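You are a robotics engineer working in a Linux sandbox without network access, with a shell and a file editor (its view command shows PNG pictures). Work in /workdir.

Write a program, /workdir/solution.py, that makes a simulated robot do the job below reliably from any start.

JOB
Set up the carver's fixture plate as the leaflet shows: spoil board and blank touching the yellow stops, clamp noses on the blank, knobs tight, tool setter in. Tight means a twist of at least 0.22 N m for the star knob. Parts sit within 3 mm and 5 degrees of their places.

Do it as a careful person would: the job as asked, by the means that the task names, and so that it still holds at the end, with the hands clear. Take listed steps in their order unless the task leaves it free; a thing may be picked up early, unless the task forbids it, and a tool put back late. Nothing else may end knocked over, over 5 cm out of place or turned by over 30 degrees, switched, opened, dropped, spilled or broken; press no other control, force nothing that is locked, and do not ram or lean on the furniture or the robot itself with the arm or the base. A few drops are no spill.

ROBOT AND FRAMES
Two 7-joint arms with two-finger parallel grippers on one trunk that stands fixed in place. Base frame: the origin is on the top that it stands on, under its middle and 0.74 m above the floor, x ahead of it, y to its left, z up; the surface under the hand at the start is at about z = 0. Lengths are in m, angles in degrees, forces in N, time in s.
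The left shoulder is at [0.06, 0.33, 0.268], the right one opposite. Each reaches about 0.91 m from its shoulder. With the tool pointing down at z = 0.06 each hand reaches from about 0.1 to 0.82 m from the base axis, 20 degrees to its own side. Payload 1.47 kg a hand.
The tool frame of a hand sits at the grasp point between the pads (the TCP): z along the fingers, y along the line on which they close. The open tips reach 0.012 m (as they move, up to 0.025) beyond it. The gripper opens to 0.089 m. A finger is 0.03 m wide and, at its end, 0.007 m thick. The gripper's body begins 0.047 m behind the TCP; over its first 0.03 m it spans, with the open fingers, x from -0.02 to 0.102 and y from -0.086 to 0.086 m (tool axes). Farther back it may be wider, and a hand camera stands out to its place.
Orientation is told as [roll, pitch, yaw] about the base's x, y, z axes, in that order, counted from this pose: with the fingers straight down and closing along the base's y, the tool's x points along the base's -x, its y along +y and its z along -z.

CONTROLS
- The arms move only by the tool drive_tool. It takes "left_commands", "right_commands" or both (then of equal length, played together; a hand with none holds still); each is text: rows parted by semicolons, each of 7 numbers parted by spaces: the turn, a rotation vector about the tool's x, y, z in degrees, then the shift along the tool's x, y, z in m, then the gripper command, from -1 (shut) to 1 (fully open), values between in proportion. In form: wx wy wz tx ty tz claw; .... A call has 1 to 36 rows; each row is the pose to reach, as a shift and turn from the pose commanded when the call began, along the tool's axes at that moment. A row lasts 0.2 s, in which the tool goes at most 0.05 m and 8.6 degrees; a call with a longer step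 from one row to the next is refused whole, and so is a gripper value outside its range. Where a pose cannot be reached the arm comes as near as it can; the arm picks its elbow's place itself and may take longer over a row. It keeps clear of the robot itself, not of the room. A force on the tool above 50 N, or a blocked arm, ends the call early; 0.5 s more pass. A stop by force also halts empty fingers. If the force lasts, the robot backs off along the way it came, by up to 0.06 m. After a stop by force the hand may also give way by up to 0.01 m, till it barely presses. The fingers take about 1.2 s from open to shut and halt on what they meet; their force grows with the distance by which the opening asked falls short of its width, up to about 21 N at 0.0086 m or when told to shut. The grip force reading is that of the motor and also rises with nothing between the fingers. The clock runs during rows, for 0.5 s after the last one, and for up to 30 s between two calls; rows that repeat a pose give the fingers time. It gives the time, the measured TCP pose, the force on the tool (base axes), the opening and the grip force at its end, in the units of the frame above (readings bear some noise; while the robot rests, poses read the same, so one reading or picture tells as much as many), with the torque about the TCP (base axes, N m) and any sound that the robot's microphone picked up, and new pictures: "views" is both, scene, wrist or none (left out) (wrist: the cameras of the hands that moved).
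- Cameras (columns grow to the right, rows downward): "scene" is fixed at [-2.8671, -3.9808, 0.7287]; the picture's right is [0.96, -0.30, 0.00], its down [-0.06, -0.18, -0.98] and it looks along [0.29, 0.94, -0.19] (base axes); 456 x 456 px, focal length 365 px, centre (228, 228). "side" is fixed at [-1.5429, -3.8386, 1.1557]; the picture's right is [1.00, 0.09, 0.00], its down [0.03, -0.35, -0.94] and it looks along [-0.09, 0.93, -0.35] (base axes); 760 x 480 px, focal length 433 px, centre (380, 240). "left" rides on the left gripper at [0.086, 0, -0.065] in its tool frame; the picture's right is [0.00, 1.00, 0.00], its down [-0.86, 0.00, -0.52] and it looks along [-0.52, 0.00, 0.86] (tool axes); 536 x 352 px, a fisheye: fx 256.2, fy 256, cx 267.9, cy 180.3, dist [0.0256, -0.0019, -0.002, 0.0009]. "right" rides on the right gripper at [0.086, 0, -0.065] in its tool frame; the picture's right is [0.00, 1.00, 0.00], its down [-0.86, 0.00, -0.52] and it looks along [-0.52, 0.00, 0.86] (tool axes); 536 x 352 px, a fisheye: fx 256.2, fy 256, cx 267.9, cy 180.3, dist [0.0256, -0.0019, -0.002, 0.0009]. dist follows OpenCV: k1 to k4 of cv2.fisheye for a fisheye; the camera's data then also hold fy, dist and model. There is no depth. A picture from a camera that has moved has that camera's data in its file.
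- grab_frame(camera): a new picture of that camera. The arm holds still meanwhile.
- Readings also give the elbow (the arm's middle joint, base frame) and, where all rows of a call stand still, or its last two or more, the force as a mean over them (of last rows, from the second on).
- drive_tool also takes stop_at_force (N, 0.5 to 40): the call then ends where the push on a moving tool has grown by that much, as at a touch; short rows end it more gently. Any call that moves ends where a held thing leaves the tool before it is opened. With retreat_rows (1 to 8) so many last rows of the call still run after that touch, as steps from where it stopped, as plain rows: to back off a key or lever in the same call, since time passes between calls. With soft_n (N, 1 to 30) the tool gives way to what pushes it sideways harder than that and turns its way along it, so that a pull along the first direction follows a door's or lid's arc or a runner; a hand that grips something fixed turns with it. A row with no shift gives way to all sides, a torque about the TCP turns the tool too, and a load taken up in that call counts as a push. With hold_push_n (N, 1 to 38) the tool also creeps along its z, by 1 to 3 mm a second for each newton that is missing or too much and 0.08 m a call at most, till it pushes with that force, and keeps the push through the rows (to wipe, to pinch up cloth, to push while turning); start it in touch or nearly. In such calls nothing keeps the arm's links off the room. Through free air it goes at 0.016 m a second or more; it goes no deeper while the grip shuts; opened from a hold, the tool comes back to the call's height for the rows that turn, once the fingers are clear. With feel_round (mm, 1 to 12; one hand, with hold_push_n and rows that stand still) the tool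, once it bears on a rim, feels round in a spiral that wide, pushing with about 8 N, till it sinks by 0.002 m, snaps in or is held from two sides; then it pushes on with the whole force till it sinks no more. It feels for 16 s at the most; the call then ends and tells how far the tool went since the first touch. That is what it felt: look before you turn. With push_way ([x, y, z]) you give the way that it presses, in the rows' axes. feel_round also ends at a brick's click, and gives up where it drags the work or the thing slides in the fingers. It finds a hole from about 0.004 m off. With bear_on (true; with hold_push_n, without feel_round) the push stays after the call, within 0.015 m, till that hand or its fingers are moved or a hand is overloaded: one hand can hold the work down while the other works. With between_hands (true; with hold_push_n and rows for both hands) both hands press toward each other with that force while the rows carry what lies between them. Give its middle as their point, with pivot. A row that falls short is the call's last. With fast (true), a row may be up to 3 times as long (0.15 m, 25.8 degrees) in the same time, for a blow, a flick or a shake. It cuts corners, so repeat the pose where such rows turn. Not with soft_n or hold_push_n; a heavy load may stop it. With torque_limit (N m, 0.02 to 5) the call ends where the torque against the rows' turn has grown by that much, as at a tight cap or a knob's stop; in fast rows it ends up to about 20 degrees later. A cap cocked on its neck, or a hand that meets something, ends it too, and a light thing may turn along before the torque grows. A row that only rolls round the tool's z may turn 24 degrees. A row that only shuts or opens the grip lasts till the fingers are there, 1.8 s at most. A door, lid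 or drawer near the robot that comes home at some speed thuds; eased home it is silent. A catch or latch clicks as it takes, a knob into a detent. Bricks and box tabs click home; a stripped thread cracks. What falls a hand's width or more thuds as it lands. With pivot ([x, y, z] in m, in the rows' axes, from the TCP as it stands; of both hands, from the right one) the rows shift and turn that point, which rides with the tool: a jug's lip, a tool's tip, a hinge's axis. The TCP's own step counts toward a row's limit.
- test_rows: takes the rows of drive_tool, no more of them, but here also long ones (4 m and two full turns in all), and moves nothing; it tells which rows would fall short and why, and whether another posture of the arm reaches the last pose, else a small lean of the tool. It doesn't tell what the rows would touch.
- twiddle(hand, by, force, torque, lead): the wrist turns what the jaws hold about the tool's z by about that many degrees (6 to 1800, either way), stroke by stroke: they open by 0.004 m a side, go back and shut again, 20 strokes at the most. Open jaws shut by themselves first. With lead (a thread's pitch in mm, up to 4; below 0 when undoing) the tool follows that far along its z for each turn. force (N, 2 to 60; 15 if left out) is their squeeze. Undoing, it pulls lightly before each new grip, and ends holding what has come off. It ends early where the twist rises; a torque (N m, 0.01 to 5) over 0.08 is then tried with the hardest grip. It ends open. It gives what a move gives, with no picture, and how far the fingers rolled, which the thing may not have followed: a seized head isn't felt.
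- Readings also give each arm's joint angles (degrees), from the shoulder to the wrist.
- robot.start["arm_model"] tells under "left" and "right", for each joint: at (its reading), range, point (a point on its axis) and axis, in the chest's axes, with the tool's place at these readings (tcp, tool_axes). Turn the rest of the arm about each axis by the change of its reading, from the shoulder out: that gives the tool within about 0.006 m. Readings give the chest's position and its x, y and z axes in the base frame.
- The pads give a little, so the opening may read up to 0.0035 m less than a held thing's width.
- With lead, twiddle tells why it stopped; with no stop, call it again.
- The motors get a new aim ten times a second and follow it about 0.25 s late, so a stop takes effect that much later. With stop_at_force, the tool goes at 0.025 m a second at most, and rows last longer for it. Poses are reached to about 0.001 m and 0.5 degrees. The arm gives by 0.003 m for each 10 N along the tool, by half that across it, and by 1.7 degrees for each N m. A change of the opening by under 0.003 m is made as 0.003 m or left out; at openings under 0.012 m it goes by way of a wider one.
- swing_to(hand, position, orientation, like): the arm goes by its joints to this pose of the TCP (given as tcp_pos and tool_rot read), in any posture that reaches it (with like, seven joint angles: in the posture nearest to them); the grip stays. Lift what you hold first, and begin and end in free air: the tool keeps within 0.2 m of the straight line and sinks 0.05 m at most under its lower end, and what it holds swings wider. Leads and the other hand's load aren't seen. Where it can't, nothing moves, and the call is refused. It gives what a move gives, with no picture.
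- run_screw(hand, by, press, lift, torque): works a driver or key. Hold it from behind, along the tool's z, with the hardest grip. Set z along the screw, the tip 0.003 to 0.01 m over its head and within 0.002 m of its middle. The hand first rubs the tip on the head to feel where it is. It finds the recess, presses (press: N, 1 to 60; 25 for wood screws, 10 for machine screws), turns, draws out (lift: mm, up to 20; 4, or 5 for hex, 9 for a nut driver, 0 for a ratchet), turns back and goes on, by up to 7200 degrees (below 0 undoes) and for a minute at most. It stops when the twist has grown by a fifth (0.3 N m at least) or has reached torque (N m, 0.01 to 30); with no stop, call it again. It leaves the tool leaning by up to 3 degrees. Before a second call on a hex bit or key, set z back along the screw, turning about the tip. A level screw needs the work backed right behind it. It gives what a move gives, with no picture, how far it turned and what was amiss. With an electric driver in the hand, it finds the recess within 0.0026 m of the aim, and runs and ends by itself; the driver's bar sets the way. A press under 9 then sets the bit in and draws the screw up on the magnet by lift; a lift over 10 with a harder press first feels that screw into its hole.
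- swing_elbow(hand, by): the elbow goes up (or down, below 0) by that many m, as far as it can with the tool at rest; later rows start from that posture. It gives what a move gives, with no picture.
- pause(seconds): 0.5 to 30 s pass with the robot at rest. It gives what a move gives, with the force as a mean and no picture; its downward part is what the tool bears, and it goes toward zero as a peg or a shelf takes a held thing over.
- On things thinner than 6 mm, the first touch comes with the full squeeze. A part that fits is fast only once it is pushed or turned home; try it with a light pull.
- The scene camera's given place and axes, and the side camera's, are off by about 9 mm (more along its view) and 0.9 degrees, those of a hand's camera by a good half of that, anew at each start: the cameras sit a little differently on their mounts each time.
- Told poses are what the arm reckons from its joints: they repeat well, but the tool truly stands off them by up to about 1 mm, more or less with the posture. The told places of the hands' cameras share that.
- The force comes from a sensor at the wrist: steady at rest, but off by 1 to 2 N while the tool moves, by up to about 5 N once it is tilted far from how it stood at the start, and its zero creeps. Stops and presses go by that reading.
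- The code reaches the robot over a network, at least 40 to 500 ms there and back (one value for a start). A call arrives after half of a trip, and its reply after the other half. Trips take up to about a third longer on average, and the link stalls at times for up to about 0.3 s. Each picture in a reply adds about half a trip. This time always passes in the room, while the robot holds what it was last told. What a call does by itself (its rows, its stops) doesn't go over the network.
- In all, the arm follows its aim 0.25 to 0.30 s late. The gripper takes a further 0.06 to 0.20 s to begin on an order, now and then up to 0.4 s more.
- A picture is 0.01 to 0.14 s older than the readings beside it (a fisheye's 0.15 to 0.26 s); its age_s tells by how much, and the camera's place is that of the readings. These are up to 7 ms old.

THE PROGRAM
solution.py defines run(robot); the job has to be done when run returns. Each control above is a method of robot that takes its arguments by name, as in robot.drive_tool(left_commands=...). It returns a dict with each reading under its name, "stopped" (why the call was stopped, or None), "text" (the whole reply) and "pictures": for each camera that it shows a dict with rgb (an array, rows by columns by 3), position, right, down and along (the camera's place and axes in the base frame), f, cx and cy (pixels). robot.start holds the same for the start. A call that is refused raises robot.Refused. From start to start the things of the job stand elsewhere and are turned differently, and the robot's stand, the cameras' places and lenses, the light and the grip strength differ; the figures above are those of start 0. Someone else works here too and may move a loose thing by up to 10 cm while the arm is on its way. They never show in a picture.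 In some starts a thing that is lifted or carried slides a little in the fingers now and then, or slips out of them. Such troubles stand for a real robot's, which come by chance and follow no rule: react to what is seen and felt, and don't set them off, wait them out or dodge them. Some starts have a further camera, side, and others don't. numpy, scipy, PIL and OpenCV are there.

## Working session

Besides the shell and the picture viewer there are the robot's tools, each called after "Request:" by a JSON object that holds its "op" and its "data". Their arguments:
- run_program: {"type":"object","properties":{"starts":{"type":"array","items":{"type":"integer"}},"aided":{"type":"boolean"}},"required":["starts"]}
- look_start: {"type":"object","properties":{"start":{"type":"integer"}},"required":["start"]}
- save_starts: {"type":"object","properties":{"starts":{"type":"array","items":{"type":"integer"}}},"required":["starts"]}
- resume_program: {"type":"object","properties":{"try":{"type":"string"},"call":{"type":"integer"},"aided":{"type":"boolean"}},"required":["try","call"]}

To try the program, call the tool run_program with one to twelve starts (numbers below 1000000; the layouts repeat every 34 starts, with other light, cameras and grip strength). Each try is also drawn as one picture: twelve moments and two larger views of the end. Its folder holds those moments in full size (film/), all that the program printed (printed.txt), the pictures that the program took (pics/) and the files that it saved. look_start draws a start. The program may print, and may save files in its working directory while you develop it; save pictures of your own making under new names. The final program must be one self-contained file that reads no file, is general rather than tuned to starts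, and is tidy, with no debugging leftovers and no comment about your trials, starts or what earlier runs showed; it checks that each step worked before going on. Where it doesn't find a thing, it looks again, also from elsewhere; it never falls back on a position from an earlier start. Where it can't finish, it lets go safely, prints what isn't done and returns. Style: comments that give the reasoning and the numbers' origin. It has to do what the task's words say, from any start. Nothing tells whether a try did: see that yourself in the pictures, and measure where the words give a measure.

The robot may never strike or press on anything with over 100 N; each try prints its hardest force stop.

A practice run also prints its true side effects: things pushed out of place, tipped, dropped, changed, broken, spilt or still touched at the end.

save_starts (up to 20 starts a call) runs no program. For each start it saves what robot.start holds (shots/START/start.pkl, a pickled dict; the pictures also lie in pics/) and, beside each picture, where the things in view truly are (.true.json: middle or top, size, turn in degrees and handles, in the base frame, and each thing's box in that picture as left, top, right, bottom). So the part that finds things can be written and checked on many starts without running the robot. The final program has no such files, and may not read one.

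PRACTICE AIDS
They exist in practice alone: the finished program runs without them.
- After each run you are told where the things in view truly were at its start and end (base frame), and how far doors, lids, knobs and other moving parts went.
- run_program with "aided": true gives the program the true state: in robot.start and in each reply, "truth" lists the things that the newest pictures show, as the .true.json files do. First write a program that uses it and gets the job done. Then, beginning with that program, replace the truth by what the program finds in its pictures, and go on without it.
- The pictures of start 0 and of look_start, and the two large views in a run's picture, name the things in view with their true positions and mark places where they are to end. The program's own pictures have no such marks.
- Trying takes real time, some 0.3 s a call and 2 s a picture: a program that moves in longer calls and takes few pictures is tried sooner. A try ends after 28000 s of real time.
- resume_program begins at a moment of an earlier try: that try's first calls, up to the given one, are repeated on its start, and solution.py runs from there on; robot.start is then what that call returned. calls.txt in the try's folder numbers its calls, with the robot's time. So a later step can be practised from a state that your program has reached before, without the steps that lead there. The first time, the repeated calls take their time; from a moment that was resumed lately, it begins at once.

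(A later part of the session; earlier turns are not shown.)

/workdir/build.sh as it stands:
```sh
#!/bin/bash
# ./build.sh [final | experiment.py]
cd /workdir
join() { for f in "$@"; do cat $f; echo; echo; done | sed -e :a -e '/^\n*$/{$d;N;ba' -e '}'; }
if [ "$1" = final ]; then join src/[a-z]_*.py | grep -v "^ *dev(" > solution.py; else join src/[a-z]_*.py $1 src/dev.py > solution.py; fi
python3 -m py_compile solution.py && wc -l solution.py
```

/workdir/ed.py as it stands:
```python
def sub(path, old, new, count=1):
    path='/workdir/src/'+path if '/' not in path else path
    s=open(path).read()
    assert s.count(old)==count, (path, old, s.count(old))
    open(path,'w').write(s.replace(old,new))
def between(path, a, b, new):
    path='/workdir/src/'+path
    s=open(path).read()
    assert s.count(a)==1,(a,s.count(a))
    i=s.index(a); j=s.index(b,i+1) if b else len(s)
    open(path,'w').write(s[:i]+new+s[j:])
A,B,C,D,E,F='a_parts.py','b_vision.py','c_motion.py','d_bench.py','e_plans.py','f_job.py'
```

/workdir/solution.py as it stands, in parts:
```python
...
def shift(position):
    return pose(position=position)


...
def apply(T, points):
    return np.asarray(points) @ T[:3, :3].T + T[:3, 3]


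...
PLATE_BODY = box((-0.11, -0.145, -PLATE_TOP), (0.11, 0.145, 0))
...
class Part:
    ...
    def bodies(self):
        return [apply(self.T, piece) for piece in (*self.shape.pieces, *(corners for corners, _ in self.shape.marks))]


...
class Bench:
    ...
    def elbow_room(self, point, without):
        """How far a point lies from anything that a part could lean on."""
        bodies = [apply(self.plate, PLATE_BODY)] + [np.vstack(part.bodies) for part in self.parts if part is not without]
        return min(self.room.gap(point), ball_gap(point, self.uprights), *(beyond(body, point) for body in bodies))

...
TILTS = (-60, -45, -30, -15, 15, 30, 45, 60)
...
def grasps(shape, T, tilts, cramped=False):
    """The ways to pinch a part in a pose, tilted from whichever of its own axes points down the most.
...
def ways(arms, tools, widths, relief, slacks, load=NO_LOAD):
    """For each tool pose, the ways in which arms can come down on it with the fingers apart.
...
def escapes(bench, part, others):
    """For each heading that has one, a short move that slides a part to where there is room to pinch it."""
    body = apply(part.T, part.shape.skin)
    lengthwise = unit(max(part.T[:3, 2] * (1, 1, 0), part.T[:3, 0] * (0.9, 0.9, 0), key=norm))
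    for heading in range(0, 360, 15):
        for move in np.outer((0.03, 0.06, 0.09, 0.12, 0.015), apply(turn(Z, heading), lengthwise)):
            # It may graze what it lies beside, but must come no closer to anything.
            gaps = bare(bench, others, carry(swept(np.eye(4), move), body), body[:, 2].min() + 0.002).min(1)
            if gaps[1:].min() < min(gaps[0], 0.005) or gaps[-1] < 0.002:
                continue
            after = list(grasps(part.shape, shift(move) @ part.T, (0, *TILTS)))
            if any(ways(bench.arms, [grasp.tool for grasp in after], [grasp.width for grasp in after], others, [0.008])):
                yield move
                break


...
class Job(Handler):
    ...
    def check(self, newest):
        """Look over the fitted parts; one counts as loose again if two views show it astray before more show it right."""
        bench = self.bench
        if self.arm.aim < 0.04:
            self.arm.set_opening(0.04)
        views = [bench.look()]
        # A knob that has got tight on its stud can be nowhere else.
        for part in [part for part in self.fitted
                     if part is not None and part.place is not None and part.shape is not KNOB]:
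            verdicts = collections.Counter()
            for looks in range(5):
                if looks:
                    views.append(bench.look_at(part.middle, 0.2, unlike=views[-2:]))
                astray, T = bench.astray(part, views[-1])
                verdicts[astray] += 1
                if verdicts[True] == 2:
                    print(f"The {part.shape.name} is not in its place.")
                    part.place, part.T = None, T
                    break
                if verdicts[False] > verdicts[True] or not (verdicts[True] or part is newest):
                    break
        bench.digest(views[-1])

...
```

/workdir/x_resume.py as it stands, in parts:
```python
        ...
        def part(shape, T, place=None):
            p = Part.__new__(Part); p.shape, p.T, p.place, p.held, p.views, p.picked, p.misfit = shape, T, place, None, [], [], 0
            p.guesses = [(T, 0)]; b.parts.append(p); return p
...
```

```bash
cd /workdir; export OMP_NUM_THREADS=1; cat > e8.py <<'EOF'
from ed import *
sub(F,'''"""Look over the fitted parts; one counts as loose again if two views show it astray before more show it right."""''','''"""Look over the fitted parts; one that two views show astray counts as loose again.

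        The newest needs more views that show it right than astray; for the others one will do.
        """''')
sub(F,'''                if verdicts[False] > verdicts[True] or not (verdicts[True] or part is newest):
                    break
''','''                if verdicts[False] > verdicts[True] if part is newest else verdicts[False] or not verdicts[True]:
                    break
''')
sub(D,'''        bodies = [apply(self.plate, PLATE_BODY)] + [np.vstack(part.bodies) for part in self.parts if part is not without]
''','''        bodies = [np.vstack(part.bodies) for part in self.parts if part is not without]
        bodies.append(apply(self.plate, PLATE_BODY))
''')
sub(E,'''            after = list(grasps(part.shape, shift(move) @ part.T, (0, *TILTS)))
            if any(ways(bench.arms, [grasp.tool for grasp in after], [grasp.width for grasp in after], others, [0.008])):
''','''            then = list(grasps(part.shape, shift(move) @ part.T, (0, *TILTS)))
            if any(ways(bench.arms, [grasp.tool for grasp in then], [grasp.width for grasp in then], others, [0.008])):
''')
EOF
python3 e8.py; ./build.sh final; awk 'length>120{print FILENAME":"FNR": "length}' solution.py; cat src/c_motion.py
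```

```text
2415 solution.py
# --------------------------------------------------------------------------------------- moving

# Apart from the leaflet, the highest thing is a knob set on its stud's tip, at 0.086 m.
CLUTTER = 0.09
HOVER = CLUTTER + 0.015
# Air to leave round the arm's links, which settle up to 0.01 m off the planned posture, and round
# the hand and the robot's own parts, whose places are known better. On its way it takes more.
AIR, CLOSE_AIR, WAY_AIR = 0.016, 0.006, 0.028
# How much of that air may be gone once the arm has settled.
SETTLING = 0.0055
# swing_to wants this much more than drive_tool toward the mast and the other arm.
SWING_AIR = 0.01
# The robot's own guard zones have their margin built in; rows may still land 1 mm off.
GUARD_AIR = 0.002
# Joint travel left unused: elbow and wrist never pass through straight, where the arm's way is
# hard to foresee, and near the last joint's limit drive_tool would swing the elbow out instead.
JOINT_RESERVE = np.radians([(8, 8), (8, 8), (8, 8), (35, 6), (6, 6), (103, 35), (22, 22)])
# With the upper arm twisted further than this (radians), swing_to often finds no way on.
PLAIN_TWIST = 1.5
# An idle arm waits folded high over its own shoulder, where the other can pass under it.
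REST = np.radians([0, -30, 0, 70, 0, 125, 0])
# A joint's weight in the length of a way: the first ones move the most.
JOINT_WEIGHTS = np.array([1, 1, 0.8, 0.8, 0.5, 0.5, 0.3])
# The right arm's links as balls, sized from the other hand's pictures; the left is its mirror image.
# Each is (joint that carries it, x, y, z from the shoulder with all joints at zero, radius).
LINK_BALLS = np.array([
    (0, 0, 0, 0, 0.066), (1, 0, 0.073, 0, 0.062), (1, 0, 0.073, 0.06, 0.06), (1, 0, 0.071, 0.113, 0.06),
    (1, 0, 0, 0.13, 0.057), (2, 0, 0, 0.19, 0.056), (2, 0.005, 0.012, 0.255, 0.057), (2, 0.052, 0.035, 0.293, 0.057),
    (3, 0.052, -0.02, 0.293, 0.056), (3, 0.052, -0.075, 0.293, 0.059), (3, 0.014, -0.075, 0.335, 0.058),
    (3, -0.025, -0.063, 0.375, 0.058), (3, -0.025, 0, 0.385, 0.056), (3, -0.025, 0, 0.44, 0.056),
    (4, -0.025, 0, 0.49, 0.055), (4, -0.025, -0.035, 0.54, 0.048), (4, -0.025, -0.054, 0.59, 0.047),
    (4, -0.025, -0.048, 0.637, 0.052), (5, -0.025, 0.016, 0.636, 0.054), (5, -0.065, 0, 0.636, 0.052),
    (6, -0.101, 0, 0.64, 0.056), (6, -0.101, 0, 0.707, 0.052)])


def hand_balls(opening):
    """The gripper and its camera as (x, y, z, radius) in the tool frame."""
    w, tip = opening / 2, tip_reach(opening)
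    pairs = [(0, w + 0.005, tip - 0.014, 0.019), (0, w + 0.012, tip - 0.046, 0.022),
             (0, min(w + 0.022, 0.06), tip - 0.08, 0.03), (0.003, 0.028, -0.075, 0.037), (0, 0.022, -0.122, 0.045)]
    single = [(-0.04, 0, -0.1, 0.03), (0.058, 0, -0.107, 0.026), (0.092, 0, -0.081, 0.029)]
    return np.array(pairs + [(x, -y, z, r) for x, y, z, r in pairs] + single)


def ball_gap(points, balls):
    """How far each point lies outside the nearest of some balls."""
    return (cdist(points.reshape(-1, 3), balls[:, :3]) - balls[:, 3]).min(1).reshape(points.shape[:-1])


def apply_each(poses, points):
    return (poses[..., :3, :3] @ points[..., None])[..., 0] + poses[..., :3, 3]


def carry(tools, points):
    """Points of the tool frame in the base frame, for each of many tool poses."""
    return points @ tools[:, :3, :3].transpose(0, 2, 1) + tools[:, None, :3, 3]


class Room:
    """What the arms keep clear of. The bench stands in a corner, with walls left and ahead.

    Until they are seen, the walls count as close and the leaflet as standing anywhere.
    """

    def __init__(self):
        self.left, self.front = 0.48, 0.66
        self.leaflet = None

    @property
    def floor(self):
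        return LEAFLET_BODY[:, 2].max() + 0.01 if self.leaflet is None else CLUTTER

    def gap(self, points):
        # The bench is 1.2 m wide; on the next one, nothing tall stands within 0.22 m of it.
        gaps = [self.left - points[..., 1], self.front - points[..., 0], points[..., 1] - self.left + 1.42]
        if self.leaflet is not None:
            local = apply(inv(self.leaflet), points)
            gaps.append((local @ LEAFLET_FACES[:, :3].T + LEAFLET_FACES[:, 3]).max(-1))
        return np.min(gaps, 0)


class Chain:
    """An arm's kinematics, for many postures (radians) at once."""

    def __init__(self, start, side):
        model = start["arm_model"][side]
        chest = pose(Rotation.from_matrix(np.transpose(start["chest axes"])).as_matrix(), start["chest position"])
        self.told = np.radians(model["at"])
        self.limits = np.radians(model["range"]) + JOINT_RESERVE * (1, -1)
        self.points = apply(chest, model["point"])
        self.axes = unit(np.array(model["axis"]) @ chest[:3, :3].T)
        self.tool = chest @ pose(Rotation.from_matrix(np.transpose(model["tool_axes"])).as_matrix(), model["tcp"])
        self.shoulder = self.points[0]
        self.column = COLUMN + (*self.shoulder[:2], 0, 0)
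        self.handed = np.sign(self.axes[0, 2])
        self.carriers = LINK_BALLS[:, 0].astype(int)
        upright = self.shoulder + LINK_BALLS[:, 1:4] * (1, self.handed, 1)
        self.middles = apply_each(inv(self.moves(np.zeros((1, 7)))[0, self.carriers]), upright)

    def moves(self, q):
        """How each link has moved from the posture for which the model was told."""
        K = np.cross(np.eye(3), self.axes[:, None])
        change = (q - self.told)[..., None, None]
        moves = np.tile(np.eye(4), (len(q), 7, 1, 1))
        moves[..., :3, :3] += np.sin(change) * K + (1 - np.cos(change)) * (K @ K)
        moves[..., :3, 3] = self.points - apply_each(moves, self.points)
        for joint in range(1, 7):
            moves[:, joint] = moves[:, joint - 1] @ moves[:, joint]
        return moves

    def forward(self, q):
        """The tool poses, and a point on and the direction of each joint's axis."""
        moves = self.moves(q)
        points = apply_each(moves, self.points)
        return moves[:, 6] @ self.tool, points, apply_each(moves, self.points + self.axes) - points

    def solve(self, targets, q):
        """The postures nearest to q that reach the targets, as drive_tool picks them, and which do."""
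        q, todo = q.copy(), np.arange(len(q))
        for _ in range(25):
            tools, points, axes = self.forward(q[todo])
            turns = Rotation.from_matrix(targets[todo, :3, :3] @ tools[:, :3, :3].transpose(0, 2, 1)).as_rotvec()
            error = np.hstack([targets[todo, :3, 3] - tools[:, :3, 3], 0.3 * turns])
            J = np.concatenate([np.cross(axes, tools[:, None, :3, 3] - points), 0.3 * axes], 2)
            step = (J @ np.linalg.solve(J.transpose(0, 2, 1) @ J + 2e-4 * np.eye(6), error[..., None]))[..., 0]
            q[todo] += step / np.maximum(1, abs(step).max(1, keepdims=True) / 0.35)
            todo = todo[abs(error).max(1) > 2e-4]
            if not len(todo):
                break
        return q, ~np.isin(np.arange(len(q)), todo)

    def postures(self, targets):
        """All postures for each target, with the number of the target that each one reaches.

        With the last joint given, the wrist's place is known; that fixes the elbow's bend, and the
        rest follows in closed form, twice for the wrist and twice again for the shoulder.
        """
        def about(axis, angles):
            return Rotation.from_rotvec(np.outer(angles, axis)).as_matrix()

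        def seen_from(R, v):
            return (v[..., None, :] @ R)[:, 0]

        (tool,), (points,), _ = self.forward(np.zeros((1, 7)))
        upper, fore, hand = np.diff([points[1], points[3], points[5], tool[:3, 3]], axis=0)
        choices = itertools.product(range(len(targets)), np.linspace(*self.limits[6], 42)[1:-1], (1, -1))
        which, q7, branch = np.array(list(choices)).T
        which, twist = which.astype(int), self.handed * Z
        R6 = targets[which, :3, :3] @ tool[:3, :3].T @ about(twist, -q7)
        wrist = targets[which, :3, 3] - R6 @ hand - self.shoulder
        bend = ((wrist ** 2).sum(1) - upper @ upper - fore @ fore) / (2 * norm(upper) * norm(fore))
        q4 = np.radians(angle(upper, fore)) + np.arccos(np.clip(bend, -1, 1))
        in4, in6 = seen_from(about(Y, q4), upper) + fore, seen_from(R6, wrist)
        lean = in4[:, 2] / np.hypot(in6[:, 0], in6[:, 2])
        q6 = np.arctan2(-in6[:, 0], in6[:, 2]) + branch * np.arccos(np.clip(lean, -1, 1))
        R5 = R6 @ about(Y, -q6)
        in5 = seen_from(R5, wrist) * np.sign(in4[:, :1])
        q5 = self.handed * np.arctan2(-in5[:, 1], in5[:, 0])
        R3 = R5 @ about(twist, -q5) @ about(Y, -q4)
        q1, q3 = self.handed * np.arctan2([R3[:, 1, 2], R3[:, 2, 1]], [R3[:, 0, 2], -R3[:, 2, 0]])
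        q = np.c_[q1, np.arccos(np.clip(R3[:, 2, 2], -1, 1)), q3, q4, q5, q6, q7]
        q = np.vstack([q, q * (1, -1, 1, 1, 1, 1, 1) + (np.pi, 0, np.pi, 0, 0, 0, 0)])
        q = (q + np.pi) % (2 * np.pi) - np.pi
        keep = np.tile((abs(bend) < 1) & (abs(lean) < 1), 2) & self.allows(q)
        return q[keep], np.tile(which, 2)[keep]

    def guard_gap(self, points):
        """How far points lie outside the zone round this arm's column that the robot keeps its hands out of.

        By test_rows it is 0.068 m in radius, and set forward by 17 mm at the foot and 7 mm higher up.
        """
        x, y, z = np.moveaxis(points - self.shoulder * (1, 1, 0), -1, 0)
        return np.hypot(x - np.where(z < 0.095, 0.017, 0.007), y) - 0.068 + np.maximum(z - 0.19, 0)

    def allows(self, q):
        """Within the joints' limits, and not wound so far that the hand must have passed behind the shoulder."""
        return ((q > self.limits[:, 0]) & (q < self.limits[:, 1])).all(1) & (abs(q[:, 0] + q[:, 2]) < np.pi)

    def balls(self, q, hand):
        """The tool poses, and the middles and radii of the links' balls followed by the hand's."""
        moves = self.moves(q)
        tools = moves[:, 6] @ self.tool
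        middles = np.concatenate([apply_each(moves[:, self.carriers], self.middles), carry(tools, hand[:, :3])], 1)
        return tools, middles, np.r_[LINK_BALLS[:, 4], hand[:, 3]]


class Arm:
    """One arm with its hand and camera. load: the held part's corners in the tool frame."""

    def __init__(self, robot, side, room):
        self.robot, self.side, self.room = robot, side, room
        self.chain = Chain(robot.start, side)
        self.other = None
        self.mount, self.plate = CAMERA_MOUNT, None
        self.tint = bench_tint(np.asarray(robot.start["pictures"][side]["rgb"]))
        self.aim, self.load = FULL_OPENING, NO_LOAD
        self.tried, self.shunned = self.chain.told, []
        self.trail = collections.deque(maxlen=12)
        self.dice = np.random.default_rng(0)
        self.read(robot.start)

    def read(self, reply):
        rotation = Rotation.from_euler("xyz", reply[self.side + "_tool_rot"], degrees=True).as_matrix()
        self.T = pose(rotation, reply[self.side + "_tcp_pos"]) @ TOOL_DOWN
        self.q = np.radians(reply[self.side + "_joint angles"])
        self.opening = reply[self.side + "_opening"]
        self.force = np.array(reply[self.side + "_force"])
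        self.reply = reply

    def call(self, control, **arguments):
        """Use one of the robot's controls; tells why it was stopped, if it was."""
        try:
            self.read(getattr(self.robot, control)(**arguments))
        except self.robot.Refused as refusal:
            raise Trouble(f"{control} was refused: {refusal}") from None
        return self.reply["stopped"]

    def rows(self, poses):
        """Rows count from the measured pose, so the servo's steady error cancels out."""
        steps = [inv(self.T) @ T for T in poses]
        rows = [(*Rotation.from_matrix(step[:3, :3]).as_rotvec(degrees=True), *step[:3, 3],
                 2 * self.aim / FULL_OPENING - 1) for step in steps]
        return {self.side + "_commands": "; ".join(" ".join(f"{value:.5f}" for value in row) for row in rows)}

    def foreseen(self, poses):
        """The postures in which drive_tool would go through poses, beginning with the present one."""
        return np.vstack(list(itertools.accumulate(poses, lambda q, T: self.chain.solve(T[None], q)[0],
                                                   initial=self.q[None])))

    def can_drive(self, poses):
        """Whether the robot finds that it can reach poses, and the arm would stay clear of the room in them."""
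        air = self.clearance(self.foreseen(poses), self.opening, self.load, self.other.q, aloft=False)
        return air.min() > AIR - SETTLING and "fall short" not in self.robot.test_rows(**self.rows(poses))["text"]

    def drive(self, poses, views="none", **options):
        """Go through poses, one a row."""
        for first in range(0, len(poses), 36):
            stopped = self.call("drive_tool", **self.rows(poses[first:first + 36]), views=views, **options)
            if stopped:
                return stopped
        return None

    def move(self, target, step=0.04, start=None, **options):
        """Go straight to a pose; start: where the line begins, if the tool stands a little off it."""
        return self.drive(line(self.T if start is None else start, target, step), **options)

    def feel(self, step):
        """Take a small step and tell the force on the tool once it rests.

        The pose's error is left alone: making up for it reverses joints, which jolts the tips by 2 mm.
        """
        self.drive([shift(step) @ self.T] * 4)
        return np.array(self.reply.get(self.side + "_mean force", self.force))

    def set_opening(self, opening):
        self.aim = float(np.clip(opening, 0, FULL_OPENING))
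        self.drive([self.T] * 2)

    def picture(self):
        """Two still rows first, because a picture is up to 0.26 s older than the readings."""
        self.drive([self.T] * 2, views="wrist")
        if self.side not in self.reply["pictures"]:
            self.call("grab_frame", camera=self.side)
        return self.view()

    def view(self):
        view = View(self.reply["pictures"][self.side], self.side, self.T, self.mount, self.tint)
        view.clear &= ~view.cover([apply(self.T, box(*size)) for size in hand_boxes(self.opening)[:9]], 2)
        return view

    def clearance(self, q, opening, load, other_q, aloft=True):
        """The least air round the arm in each posture; aloft: also under the hand and its load."""
        hand = hand_balls(opening)
        if len(load):
            # Five balls along the load's longest extent.
            middle = load.mean(0)
            along = np.linalg.svd(load - middle, full_matrices=False)[2][0]
            reach = (load - middle) @ along
            girth = norm(load - middle - np.outer(reach, along), axis=1).max()
            spots = middle + np.outer(np.linspace(-1, 1, 5) * max(abs(reach).max() - girth / 2, 0), along)
            hand = np.vstack([hand, np.c_[spots, np.full(5, girth)]])
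        tools, middles, radii = self.chain.balls(q, hand)
        _, theirs, their_radii = self.other.chain.balls(other_q[None], hand_balls(FULL_OPENING))
        robot = np.vstack([MAST, self.other.chain.column, np.c_[theirs[0], their_radii]])
        # Links can meet only if three or more joints lie between them.
        carriers = np.r_[self.chain.carriers, np.full(len(hand), 7)]
        near, far = np.nonzero(carriers[:, None] + 3 <= carriers)
        apart = [ball_gap(middles, robot) - radii - SWING_AIR * aloft,
                 (ball_gap(middles, self.chain.column) - radii)[:, carriers > 2],
                 norm(middles[:, near] - middles[:, far], axis=2) - radii[near] - radii[far]]
        shell = carry(tools, np.vstack([hand_shell(round(opening, 2)), load]))
        gaps = [gap + AIR - CLOSE_AIR for gap in (*apart, self.room.gap(shell))]
        gaps += [arm.chain.guard_gap(shell[:, :len(shell[0]) - len(load)]) + AIR - GUARD_AIR
                 for arm in (self, self.other)]
        gaps += [(self.room.gap(middles) - radii)[:, (carriers > 0) & (carriers < 7)],
                 (middles[..., 2] - radii - self.room.floor + WAY_AIR)[:, (carriers > 1) & (carriers < 6)]]
        if aloft:
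            gaps.append(shell[..., 2] - self.room.floor + WAY_AIR)
        return np.min([gap.reshape(len(q), -1).min(1) for gap in gaps], 0)

    def reach(self, tools, opening, load=NO_LOAD):
        """For each tool pose, the best posture to come straight down on it from, and its cost.

        The cost is infinite where there is none. The other arm is taken to be at rest.
        """
        tools = np.array(tools)
        best, costs = np.zeros((len(tools), 7)), np.full(len(tools), np.inf)
        lifts = np.maximum(HOVER - carry(tools, np.vstack([hand_corners(opening), load]))[..., 2].min(1), 0)
        q, which = self.chain.postures(tools)
        # Prefer a plain posture near the present one, not stretched, with the last joint well in range.
        cost = (0.12 * norm((q - self.q) * JOINT_WEIGHTS, axis=1) + 0.25 * abs(q[:, 2]) + 0.25 * abs(q[:, 4])
                + 0.4 * ramp(abs(q[:, 6]), 2.0, 2.7) + 0.5 * ramp(q[:, 3], 0.9, 0.5) + (abs(q[:, 2]) > PLAIN_TWIST))
        # Each target's postures are tried from the cheapest on, four at a time.
        order = np.lexsort((cost, which))
        rank = np.arange(len(q)) - np.searchsorted(which[order], which[order])
        for batch in range(12):
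            trying = order[(rank // 4 == batch) & (cost[order] < costs[which[order]])]
            posture, air = q[trying], np.full(len(trying), np.inf)
            for share in (0, 0.5, 1):
                if len(trying):
                    raised = tools[which[trying]]
                    raised[:, 2, 3] += share * lifts[which[trying]]
                    posture, reached = self.chain.solve(raised, posture)
                    air = np.minimum(air, self.clearance(posture, opening, load, REST, aloft=share == 1))
                    keep = reached & self.chain.allows(posture) & (air > AIR)
                    trying, posture, air = trying[keep], posture[keep], air[keep]
            # A posture in which things went wrong costs more, and is given up after the third time.
            mishaps = ramp(cdist(posture, np.reshape(self.shunned, (-1, 7))), 0.5, 0.2).sum(1)
            totals = cost[trying] + 0.6 * ramp(air, WAY_AIR, AIR) + np.where(mishaps < 2.5, mishaps, np.inf)
            for n, above, total in zip(which[trying], posture, totals):
                if total < costs[n]:
                    best[n], costs[n] = above, total
        return best, costs

    def route(self, goal):
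        """Postures that lead to the goal by straight joint moves, from a lazily checked road map."""
        def air(q):
            return self.clearance(q, self.opening, self.load, self.other.q)

        def tilt(q):
            return np.degrees(np.arccos(np.clip(-self.chain.forward(q)[0][:, 2, 2], -1, 1)))

        def free(q):
            """Near the ends, which may be tight, less air has to do."""
            needed = (at_ends - 0.003 + 0.025 * cdist(q * JOINT_WEIGHTS, nodes[:2] * JOINT_WEIGHTS)).min(1)
            return (air(q) > np.minimum(needed, WAY_AIR)) & (tilt(q) < most_tilt) & (abs(q[:, 2]) < most_twist)

        nodes, verdicts = np.array([self.q, goal]), {}
        # swing_to keeps to the posture asked for only while the tool points more or less down.
        at_ends, most_tilt = air(nodes), max(45, tilt(nodes).max() + 5)
        most_twist = max(PLAIN_TWIST, *abs(nodes[:, 2])) + 0.3
        for spread in (None, 0, 0.25, 0.5, 0.9, 0.5):
            if spread is not None:
                q = np.linspace(self.q, goal, 7).repeat(8, 0) + self.dice.normal(0, spread, (56, 7))
                raised = self.chain.forward(q)[0]
                raised[:, 2, 3] += np.tile(np.linspace(0.02, 0.23, 8), 7)
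                raised[:, :3, :3] = Rotation.from_rotvec(np.cross(Z, raised[:, :3, 2])).as_matrix() @ raised[:, :3, :3]
                # Out of an awkward posture, the way it came is the likeliest way.
                q = np.vstack([self.chain.solve(raised, q)[0], *(self.trail if spread == 0.25 else ())])
                nodes = np.vstack([nodes, q[self.chain.allows(q) & free(q)]])
            # Every further leg costs a halt; a length of zero means that there is no leg.
            lengths = cdist(nodes * JOINT_WEIGHTS, nodes * JOINT_WEIGHTS) + 0.3
            for _ in range(2 * len(nodes)):
                for leg in [leg for leg, fine in verdicts.items() if not fine]:
                    lengths[leg] = 0
                before = dijkstra(lengths, indices=0, return_predecessors=True)[1]
                way = [1]
                while way[0] > 0:
                    way.insert(0, before[way[0]])
                if way[0] < 0:
                    break
                for a, b in zip(way, way[1:]):
                    if (a, b) not in verdicts:
                        steps = 3 + int(norm((nodes[a] - nodes[b]) * JOINT_WEIGHTS) / 0.04)
                        verdicts[a, b] = free(np.linspace(nodes[a], nodes[b], steps)).all()
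                if all(verdicts[leg] for leg in zip(way, way[1:])):
                    return nodes[way[1:]]
        raise Trouble(f"the {self.side} arm finds no free way")

    def rise(self):
        """Go straight up until the hand and its load are above everything on the bench.

        If the robot's guard holds it down, it first backs out the way the fingers point.
        """
        for back in (0, 0.008, 0.016, 0.016):
            short = HOVER - apply(self.T, np.vstack([hand_corners(self.opening), self.load]))[:, 2].min()
            if short < 0.008:
                return None
            start = self.T @ shift(-back * Z)
            stopped = self.drive([start] * bool(back) + line(start, shift(short * Z) @ start, 0.025))
            if stopped:
                return stopped
        return "it cannot rise"

    def off(self, q):
        """How far the arm stands off a posture, from the elbow on: a plumb upper arm may turn on the spot."""
        here, there = self.chain.balls(np.array([self.q, q]), hand_balls(self.opening))[1]
        return norm(here - there, axis=1)[np.flatnonzero(self.chain.carriers > 1)[0]:].max()

    def legs(self, start, end):
        """swing_to moves all joints evenly unless the tool strays 0.2 m or sinks 0.05 m; such legs are halved."""
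        path = self.chain.forward(np.linspace(start, end, 15))[0][:, :3, 3]
        if (norm(path - np.linspace(path[0], path[-1], 15), axis=1).max() < 0.15
                and path[:, 2].min() > path[[0, -1], 2].min() - 0.03):
            return [end]
        return self.legs(start, (start + end) / 2) + self.legs((start + end) / 2, end)

    def swing(self, q):
        self.trail.append(self.q)
        tools = self.chain.forward(np.linspace(self.q, q, 15))[0]
        angles = Rotation.from_matrix((tools[-1] @ TOOL_DOWN)[:3, :3]).as_euler("xyz", degrees=True)
        try:
            return self.call("swing_to", hand=self.side, position=tools[-1, :3, 3].tolist(),
                             orientation=angles.tolist(), like=np.degrees(q).tolist())
        except Trouble:
            # drive_tool can follow the same way, if the postures that it will pick are free too.
            rows = [T for a, b in zip(tools, tools[1:]) for T in line(a, b, 0.03)]
            postures = self.foreseen(rows)
            air = self.clearance(postures, self.opening, self.load, self.other.q)
            if air.min() < min(air[0] - 0.003, AIR) or not self.chain.allows(postures[-1:]):
                raise
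            return self.drive(rows)

    def travel(self, goal):
        """Go to a posture above the bench's clutter; the way is planned anew if a leg ends off its posture."""
        self.tried = goal
        stopped = self.rise()
        for _ in range(4 * (not stopped and abs(goal - self.q).max() > 0.01)):
            for q in [q for leg in itertools.pairwise([self.q, *self.route(goal)]) for q in self.legs(*leg)]:
                stopped = self.swing(q)
                if stopped or self.off(q) > 0.025 or abs(self.q - q).max() > 0.3:
                    break
            if stopped or self.off(goal) < 0.025:
                break
        if stopped:
            raise Trouble(f"the {self.side} arm was stopped on its way: {stopped}")
        if norm((self.chain.forward(goal[None])[0][0] - self.T)[:3, 3]) > 0.02:
            raise Trouble(f"the {self.side} arm does not get there")

    def retire(self):
        if abs(self.q - REST).max() > 0.15:
            self.travel(REST)


def line(start, end, step):
    """Poses from start to end, at most step and 7 degrees apart."""
    count = int(max(norm(end[:3, 3] - start[:3, 3]) / step, np.degrees(norm(rotation_between(start, end))) / 7)) + 1
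    return [blend(start, end, (n + 1) / count) for n in range(count)]


class Relief:
    """The heights of things on the bench on a 1 mm grid, widened by each of several margins."""
    CORNER = np.array([-0.15, -0.85])
    MARGINS = (1, 2, 3, 5, 8, 12)

    def __init__(self, bodies):
        # Heights are stored in half millimetres.
        self.height = np.zeros((1700, 1000), np.uint8)
        for corners in sorted(bodies, key=lambda corners: corners[:, 2].max()):
            rim = cv2.convexHull(np.round((corners[:, :2] - self.CORNER) * 8000).astype(np.int32))
            cv2.fillConvexPoly(self.height, rim, min(round(corners[:, 2].max() * 2000), 255), shift=3)
        self.widened = np.stack([cv2.dilate(self.height, disc(margin)) for margin in self.MARGINS], 2)

    def cells(self, points):
        cells = np.clip(np.round((points[..., :2] - self.CORNER) * 1000).astype(int), 0, (999, 1699))
        return cells[..., 1], cells[..., 0]

    def margin(self, points):
        """The widest margin (m) with which points can come straight down to where they are."""
        points = points[points[:, 2] < CLUTTER + 0.005]
        fits = (self.widened[self.cells(points)] / 2000 + 0.0008 < points[:, 2:]).all(0)
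        return max(np.compress(fits, self.MARGINS), default=0) / 1000
```

```bash
cd /workdir; cat > e8.py <<'EOF'
from ed import *
sub(F,'''                if verdicts[False] > verdicts[True] if part is newest else verdicts[False] or not verdicts[True]:
                    break
''','''                cleared = verdicts[False] > verdicts[True] if part is newest else verdicts[False] or not verdicts[True]
                if cleared:
                    break
''')
EOF
python3 e8.py; ./build.sh
```

```text
2488 solution.py
```

Request:
{"op": "run_program", "data": {"starts": [400,401,402,403,404,405,406,407]}}

```text
start 400: the program ran to its end; ended at 1279 s after 453 calls; force stops 0; side effects: none; picture: runs/041_start400/film.png
truly, at the start (base frame, m): yellow stop middle [0.277, 0.287, 0.018], turned -128.0 degrees; red heel post middle [0.541, 0.475, 0.021], turned -11.0 degrees; blue strap clamp middle [0.481, 0.152, 0.005], turned -150.0 degrees; yellow stop middle [0.589, 0.302, 0.018], turned -166.0 degrees; red heel post middle [0.167, 0.279, 0.011], turned 61.0 degrees; blue strap clamp middle [0.149, 0.067, 0.005], turned 57.0 degrees; yellow stop middle [0.285, 0.368, 0.018], turned 93.0 degrees; red heel post middle [0.545, 0.308, 0.021], turned -92.0 degrees; blue strap clamp middle [0.529, -0.321, 0.005], turned -94.0 degrees; spoil board middle [0.476, 0.521, 0.005], turned 167.0 degrees; thick carving blank middle [0.275, 0.503, 0.009], turned -95.0 degrees; green tool setter middle [0.343, -0.095, 0.016], turned -159.0 degrees; star knob middle [0.274, -0.306, 0.012], turned 8.0 degrees; star knob middle [0.441, -0.333, 0.012], turned -123.0 degrees; star knob middle [0.49, -0.189, 0.012], turned -105.0 degrees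; leaflet middle [0.628, 0.065, 0.133], turned -89.0 degrees
truly, at the end (base frame, m): yellow stop middle [0.37, 0.049, 0.023], turned 146.0 degrees; red heel post middle [0.421, 0.098, 0.026], turned -115.0 degrees; blue strap clamp middle [0.273, 0.146, 0.051], turned -89.0 degrees; red heel post middle [0.245, 0.05, 0.026], turned 122.0 degrees; blue strap clamp middle [0.393, 0.098, 0.051], turned 90.0 degrees; yellow stop middle [0.37, 0.148, 0.023], turned 34.0 degrees; blue strap clamp middle [0.274, 0.051, 0.051], turned -90.0 degrees; spoil board middle [0.334, 0.099, 0.023], turned 90.0 degrees; thick carving blank middle [0.334, 0.099, 0.037], turned 90.0 degrees; green tool setter middle [0.404, -0.01, 0.026], turned -136.0 degrees; star knob middle [0.283, 0.05, 0.067], turned 27.0 degrees; star knob middle [0.383, 0.098, 0.067], turned 18.0 degrees; star knob middle [0.283, 0.146, 0.067], turned 72.0 degrees
blank: the fingers met something beside it.
[264] REFUSED swing_to it found no way there; nothing moved
The fixture is set up.
calls 454 cpu 48

start 401: the program ran to its end; ended at 1414 s after 457 calls; force stops 0; side effects: none; picture: runs/041_start401/film.png
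truly, at the start (base frame, m): yellow stop middle [0.342, 0.163, 0.008], turned -4.0 degrees; red heel post middle [0.43, 0.103, 0.021], turned -66.0 degrees; blue strap clamp middle [0.311, -0.254, 0.005], turned 163.0 degrees; yellow stop middle [0.586, 0.299, 0.018], turned 131.0 degrees; red heel post middle [0.201, 0.201, 0.021], turned -61.0 degrees; blue strap clamp middle [0.444, -0.394, 0.005], turned 80.0 degrees; yellow stop middle [0.206, 0.261, 0.018], turned 170.0 degrees; red heel post middle [0.529, 0.342, 0.021], turned -45.0 degrees; blue strap clamp middle [0.227, -0.229, 0.005], turned 45.0 degrees; spoil board middle [0.067, 0.197, 0.005], turned 2.0 degrees; thick carving blank middle [0.29, 0.299, 0.009], turned -90.0 degrees; green tool setter middle [0.373, -0.341, 0.016], turned 3.0 degrees; star knob middle [0.232, -0.499, 0.012], turned -51.0 degrees; star knob middle [0.211, -0.357, 0.012], turned -38.0 degrees; star knob middle [0.287, -0.402, 0.012], turned -108.0 degrees; leaflet middle [0.566, -0.055, 0.133], turned -88.0 degrees
truly, at the end (base frame, m): yellow stop middle [0.32, -0.051, 0.023], turned 99.0 degrees; red heel post middle [0.195, -0.049, 0.026], turned -34.0 degrees; blue strap clamp middle [0.224, 0.046, 0.051], turned -90.0 degrees; yellow stop middle [0.283, 0.097, 0.023], turned -164.0 degrees; red heel post middle [0.195, 0.047, 0.026], turned -146.0 degrees; blue strap clamp middle [0.224, -0.05, 0.051], turned -90.0 degrees; yellow stop middle [0.32, 0.048, 0.023], turned 120.0 degrees; red heel post middle [0.371, -0.002, 0.026], turned -71.0 degrees; blue strap clamp middle [0.343, -0.001, 0.051], turned 90.0 degrees; spoil board middle [0.284, -0.001, 0.023], turned 90.0 degrees; thick carving blank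 middle [0.284, -0.001, 0.037], turned -90.0 degrees; green tool setter middle [0.354, -0.11, 0.026], turned -5.0 degrees; star knob middle [0.333, -0.002, 0.067], turned -163.0 degrees; star knob middle [0.233, -0.05, 0.067], turned -66.0 degrees; star knob middle [0.233, 0.046, 0.067], turned -88.0 degrees
yellow stop: there is no room to set it down as it is held.
The fixture is set up.
calls 458 cpu 49

start 402: the program ran to its end; ended at 1261 s after 428 calls; force stops 0; side effects: none; picture: runs/041_start402/film.png
truly, at the start (base frame, m): yellow stop middle [0.115, -0.03, 0.018], turned 137.0 degrees; red heel post middle [0.098, 0.042, 0.021], turned 162.0 degrees; blue strap clamp middle [0.149, -0.23, 0.005], turned 44.0 degrees; yellow stop middle [0.139, 0.049, 0.018], turned -135.0 degrees; red heel post middle [0.239, 0.11, 0.021], turned 150.0 degrees; blue strap clamp middle [0.194, -0.546, 0.005], turned -1.0 degrees; yellow stop middle [0.566, 0.069, 0.018], turned -165.0 degrees; red heel post middle [0.34, 0.32, 0.021], turned 145.0 degrees; blue strap clamp middle [0.447, -0.406, 0.005], turned -26.0 degrees; spoil board middle [0.254, 0.204, 0.005], turned -91.0 degrees; thick carving blank middle [0.344, 0.188, 0.009], turned -99.0 degrees; green tool setter middle [0.083, -0.444, 0.016], turned 75.0 degrees; star knob middle [0.377, -0.29, 0.012], turned 3.0 degrees; star knob middle [0.343, -0.372, 0.012], turned -40.0 degrees; star knob middle [0.427, -0.508, 0.012], turned 116.0 degrees; drilled post block middle [0.453, 0.173, 0.01], turned -90.0 degrees
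truly, at the end (base frame, m): blue strap clamp middle [0.274, -0.15, 0.051], turned -90.0 degrees; yellow stop middle [0.37, -0.052, 0.023], turned -124.0 degrees; red heel post middle [0.245, -0.054, 0.026], turned 167.0 degrees; blue strap clamp middle [0.274, -0.054, 0.051], turned -90.0 degrees; yellow stop middle [0.333, -0.003, 0.023], turned -105.0 degrees; blue strap clamp middle [0.393, -0.101, 0.051], turned 90.0 degrees; spoil board middle [0.334, -0.101, 0.023], turned -90.0 degrees; thick carving blank middle [0.334, -0.101, 0.037], turned -90.0 degrees; green tool setter middle [0.403, -0.21, 0.026], turned 158.0 degrees; star knob middle [0.383, -0.102, 0.067], turned -175.0 degrees; star knob middle [0.283, -0.15, 0.067], turned 84.0 degrees; star knob middle [0.283, -0.054, 0.067], turned -159.0 degrees
blank: it is no longer where it was.
The fixture is set up.
calls 429 cpu 53

start 403: the program ran to its end; ended at 1557 s after 540 calls; force stops 0; side effects: none; picture: runs/041_start403/film.png
truly, at the start (base frame, m): yellow stop middle [0.559, 0.237, 0.018], turned -150.0 degrees; red heel post middle [0.442, 0.331, 0.021], turned 4.0 degrees; blue strap clamp middle [0.24, -0.579, 0.005], turned 127.0 degrees; yellow stop middle [0.451, -0.017, 0.018], turned 37.0 degrees; red heel post middle [0.514, 0.335, 0.021], turned 173.0 degrees; blue strap clamp middle [0.465, -0.389, 0.005], turned -158.0 degrees; yellow stop middle [0.473, 0.294, 0.018], turned -4.0 degrees; red heel post middle [0.475, 0.032, 0.021], turned -171.0 degrees; blue strap clamp middle [0.273, -0.399, 0.005], turned 164.0 degrees; spoil board middle [0.151, 0.177, 0.005], turned 100.0 degrees; thick carving blank middle [0.338, 0.201, 0.009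], turned -87.0 degrees; green tool setter middle [0.198, -0.311, 0.016], turned 173.0 degrees; star knob middle [0.148, -0.201, 0.012], turned -122.0 degrees; star knob middle [0.386, -0.341, 0.012], turned 17.0 degrees; star knob middle [0.257, -0.293, 0.012], turned 134.0 degrees; drilled post block middle [0.453, 0.173, 0.01], turned -90.0 degrees
truly, at the end (base frame, m): yellow stop middle [0.37, -0.152, 0.023], turned 79.0 degrees; red heel post middle [0.245, -0.054, 0.026], turned -68.0 degrees; blue strap clamp middle [0.273, -0.15, 0.051], turned -90.0 degrees; yellow stop middle [0.333, -0.003, 0.023], turned 141.0 degrees; red heel post middle [0.421, -0.102, 0.026], turned 62.0 degrees; blue strap clamp middle [0.274, -0.054, 0.051], turned -90.0 degrees; yellow stop middle [0.37, -0.052, 0.023], turned -56.0 degrees; blue strap clamp middle [0.393, -0.102, 0.051], turned 89.0 degrees; spoil board middle [0.334, -0.101, 0.023], turned -90.0 degrees; thick carving blank middle [0.334, -0.101, 0.037], turned -90.0 degrees; green tool setter middle [0.403, -0.21, 0.026], turned -168.0 degrees; star knob middle [0.283, -0.15, 0.067], turned -126.0 degrees; star knob middle [0.283, -0.054, 0.067], turned -165.0 degrees; star knob middle [0.383, -0.102, 0.067], turned -86.0 degrees
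[65] !!! heard thud
yellow stop: it did not come up with the hand.
[80] !!! heard thud
yellow stop: the left arm was stopped on its way: stopped (left hand): the held thing left the tool; the commanded pose is now the measured one.
[190] REFUSED swing_to it found no way there; nothing moved
yellow stop: swing_to was refused: it found no way there; nothing moved.
[191] REFUSED swing_to it found no way there; nothing moved
The fixture is set up.
calls 541 cpu 66

start 404: the program ran to its end; ended at 1288 s after 441 calls; force stops 0; side effects: none; picture: runs/041_start404/film.png
truly, at the start (base frame, m): yellow stop middle [0.572, 0.292, 0.018], turned -116.0 degrees; red heel post middle [0.253, 0.332, 0.021], turned -126.0 degrees; blue strap clamp middle [0.479, -0.393, 0.005], turned -51.0 degrees; yellow stop middle [0.289, 0.159, 0.018], turned -55.0 degrees; red heel post middle [0.46, -0.067, 0.021], turned -29.0 degrees; blue strap clamp middle [0.345, -0.218, 0.005], turned 78.0 degrees; yellow stop middle [0.457, 0.01, 0.018], turned 126.0 degrees; red heel post middle [0.538, 0.28, 0.011], turned 92.0 degrees; blue strap clamp middle [0.494, -0.142, 0.005], turned 179.0 degrees; spoil board middle [0.178, 0.187, 0.005], turned -96.0 degrees; thick carving blank middle [0.346, 0.273, 0.009], turned -91.0 degrees; green tool setter middle [0.161, 0.01, 0.016], turned -59.0 degrees; star knob middle [0.497, -0.306, 0.012], turned -25.0 degrees; star knob middle [0.337, -0.31, 0.012], turned -59.0 degrees; star knob middle [0.357, -0.377, 0.012], turned 111.0 degrees; leaflet middle [0.629, -0.02, 0.133], turned -91.0 degrees
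truly, at the end (base frame, m): yellow stop middle [0.37, -0.052, 0.023], turned -165.0 degrees; red heel post middle [0.421, -0.002, 0.026], turned -179.0 degrees; blue strap clamp middle [0.274, 0.047, 0.051], turned -90.0 degrees; yellow stop middle [0.333, 0.097, 0.023], turned -48.0 degrees; red heel post middle [0.245, 0.046, 0.026], turned -4.0 degrees; blue strap clamp middle [0.392, -0.002, 0.051], turned 90.0 degrees; yellow stop middle [0.37, 0.048, 0.023], turned 147.0 degrees; blue strap clamp middle [0.273, -0.049, 0.051], turned -90.0 degrees; spoil board middle [0.334, -0.001, 0.023], turned 90.0 degrees; thick carving blank middle [0.334, -0.001, 0.037], turned -90.0 degrees; green tool setter middle [0.404, -0.11, 0.026], turned -100.0 degrees; star knob middle [0.383, -0.002, 0.067], turned 100.0 degrees; star knob middle [0.283, 0.046, 0.067], turned 59.0 degrees; star knob middle [0.283, -0.05, 0.067], turned -52.0 degrees
The fixture is set up.
calls 442 cpu 50

start 405: the program ran to its end; ended at 1371 s after 470 calls; force stops 0; side effects: none; picture: runs/041_start405/film.png
truly, at the start (base frame, m): yellow stop middle [0.619, 0.387, 0.018], turned -58.0 degrees; red heel post middle [0.44, 0.355, 0.021], turned 79.0 degrees; blue strap clamp middle [0.155, 0.237, 0.005], turned -180.0 degrees; yellow stop middle [0.619, 0.476, 0.018], turned -62.0 degrees; red heel post middle [0.546, 0.442, 0.011], turned -86.0 degrees; blue strap clamp middle [0.103, -0.003, 0.005], turned 75.0 degrees; yellow stop middle [0.612, 0.521, 0.018], turned 117.0 degrees; red heel post middle [0.377, 0.355, 0.021], turned -14.0 degrees; blue strap clamp middle [0.428, -0.183, 0.005], turned 134.0 degrees; spoil board middle [0.154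, 0.464, 0.005], turned -102.0 degrees; thick carving blank middle [0.314, 0.491, 0.009], turned -70.0 degrees; green tool setter middle [0.315, -0.027, 0.016], turned 67.0 degrees; star knob middle [0.141, -0.098, 0.012], turned 133.0 degrees; star knob middle [0.404, -0.004, 0.012], turned -114.0 degrees; star knob middle [0.196, -0.016, 0.012], turned 49.0 degrees; leaflet middle [0.602, 0.141, 0.133], turned -93.0 degrees
truly, at the end (base frame, m): yellow stop middle [0.37, 0.148, 0.023], turned -157.0 degrees; red heel post middle [0.421, 0.198, 0.026], turned -20.0 degrees; blue strap clamp middle [0.393, 0.199, 0.051], turned 89.0 degrees; yellow stop middle [0.37, 0.248, 0.023], turned -169.0 degrees; red heel post middle [0.245, 0.15, 0.026], turned -129.0 degrees; blue strap clamp middle [0.273, 0.15, 0.051], turned -91.0 degrees; red heel post middle [0.245, 0.246, 0.026], turned -1.0 degrees; blue strap clamp middle [0.274, 0.246, 0.051], turned -90.0 degrees; spoil board middle [0.334, 0.199, 0.023], turned -90.0 degrees; thick carving blank middle [0.334, 0.198, 0.037], turned -90.0 degrees; green tool setter middle [0.404, 0.089, 0.026], turned 124.0 degrees; star knob middle [0.383, 0.198, 0.067], turned -78.0 degrees; star knob middle [0.283, 0.15, 0.067], turned 10.0 degrees; star knob middle [0.283, 0.246, 0.067], turned -179.0 degrees
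[278] REFUSED swing_to it found no way there; nothing moved
strap clamp: the fingers did not close on it.
The fixture is set up.
calls 471 cpu 67

start 406: the program ran to its end; ended at 1469 s after 495 calls; force stops 0; side effects: none; picture: runs/041_start406/film.png
truly, at the start (base frame, m): yellow stop middle [0.229, 0.55, 0.018], turned 9.0 degrees; red heel post middle [0.532, 0.613, 0.021], turned 158.0 degrees; blue strap clamp middle [0.224, -0.289, 0.005], turned -14.0 degrees; yellow stop middle [0.178, 0.544, 0.018], turned 7.0 degrees; red heel post middle [0.48, 0.365, 0.011], turned -2.0 degrees; blue strap clamp middle [0.099, -0.102, 0.005], turned -61.0 degrees; yellow stop middle [0.569, 0.538, 0.018], turned -57.0 degrees; red heel post middle [0.177, 0.329, 0.011], turned -100.0 degrees; blue strap clamp middle [0.412, -0.023, 0.005], turned 9.0 degrees; spoil board middle [0.185, 0.464, 0.005], turned -179.0 degrees; thick carving blank middle [0.333, 0.463, 0.009], turned -95.0 degrees; green tool setter middle [0.252, -0.092, 0.016], turned -50.0 degrees; star knob middle [0.097, 0.191, 0.012], turned 43.0 degrees; star knob middle [0.179, 0.092, 0.012], turned 74.0 degrees; star knob middle [0.317, -0.115, 0.012], turned 75.0 degrees; leaflet middle [0.622, 0.168, 0.133], turned -90.0 degrees
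truly, at the end (base frame, m): yellow stop middle [0.37, 0.248, 0.023], turned -79.0 degrees; red heel post middle [0.421, 0.198, 0.026], turned 39.0 degrees; blue strap clamp middle [0.274, 0.246, 0.051], turned -90.0 degrees; yellow stop middle [0.37, 0.148, 0.023], turned -34.0 degrees; red heel post middle [0.245, 0.246, 0.026], turned 147.0 degrees; blue strap clamp middle [0.273, 0.15, 0.051], turned -90.0 degrees; red heel post middle [0.245, 0.15, 0.026], turned -155.0 degrees; blue strap clamp middle [0.393, 0.199, 0.051], turned 90.0 degrees; spoil board middle [0.334, 0.199, 0.023], turned -90.0 degrees; thick carving blank middle [0.334, 0.198, 0.037], turned 90.0 degrees; green tool setter middle [0.403, 0.091, 0.026], turned -57.0 degrees; star knob middle [0.283, 0.15, 0.067], turned -173.0 degrees; star knob middle [0.383, 0.198, 0.067], turned -118.0 degrees; star knob middle [0.283, 0.246, 0.067], turned -140.0 degrees
[82] REFUSED swing_to it found no way there; nothing moved
[84] REFUSED swing_to it found no way there; nothing moved
[210] REFUSED swing_to it found no way there; nothing moved
strap clamp: there is no room to set it down as it is held.
The fixture is set up.
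calls 496 cpu 60

start 407: the program ran to its end; ended at 1244 s after 413 calls; force stops 0; side effects: none; picture: runs/041_start407/film.png
truly, at the start (base frame, m): yellow stop middle [0.562, 0.42, 0.018], turned 31.0 degrees; red heel post middle [0.32, 0.536, 0.021], turned 82.0 degrees; blue strap clamp middle [0.201, -0.126, 0.005], turned -1.0 degrees; yellow stop middle [0.536, 0.365, 0.008], turned -94.0 degrees; red heel post middle [0.365, 0.517, 0.021], turned -172.0 degrees; blue strap clamp middle [0.17, -0.02, 0.005], turned 127.0 degrees; yellow stop middle [0.497, 0.247, 0.018], turned -126.0 degrees; red heel post middle [0.259, 0.306, 0.021], turned -90.0 degrees; blue strap clamp middle [0.161, 0.158, 0.005], turned 164.0 degrees; spoil board middle [0.206, 0.403, 0.005], turned 170.0 degrees; thick carving blank middle [0.349, 0.398, 0.009], turned -92.0 degrees; green tool setter middle [0.356, -0.135, 0.016], turned -84.0 degrees; star knob middle [0.2, -0.269, 0.012], turned 4.0 degrees; star knob middle [0.486, 0.166, 0.012], turned 73.0 degrees; star knob middle [0.282, -0.103, 0.012], turned -33.0 degrees; drilled post block middle [0.457, 0.383, 0.01], turned -93.0 degrees
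truly, at the end (base frame, m): yellow stop middle [0.37, 0.148, 0.023], turned -16.0 degrees; red heel post middle [0.245, 0.146, 0.026], turned 3.0 degrees; blue strap clamp middle [0.274, 0.051, 0.051], turned -90.0 degrees; yellow stop middle [0.37, 0.048, 0.023], turned 111.0 degrees; red heel post middle [0.421, 0.098, 0.026], turned 65.0 degrees; blue strap clamp middle [0.273, 0.147, 0.051], turned -90.0 degrees; yellow stop middle [0.333, 0.197, 0.023], turned -158.0 degrees; red heel post middle [0.245, 0.051, 0.026], turned -46.0 degrees; blue strap clamp middle [0.393, 0.099, 0.051], turned 89.0 degrees; spoil board middle [0.334, 0.099, 0.023], turned -90.0 degrees; thick carving blank middle [0.334, 0.099, 0.037], turned 90.0 degrees; green tool setter middle [0.403, -0.01, 0.026], turned -120.0 degrees; star knob middle [0.283, 0.05, 0.067], turned 41.0 degrees; star knob middle [0.283, 0.146, 0.067], turned -153.0 degrees; star knob middle [0.383, 0.098, 0.067], turned 62.0 degrees
The fixture is set up.
calls 414 cpu 42
```

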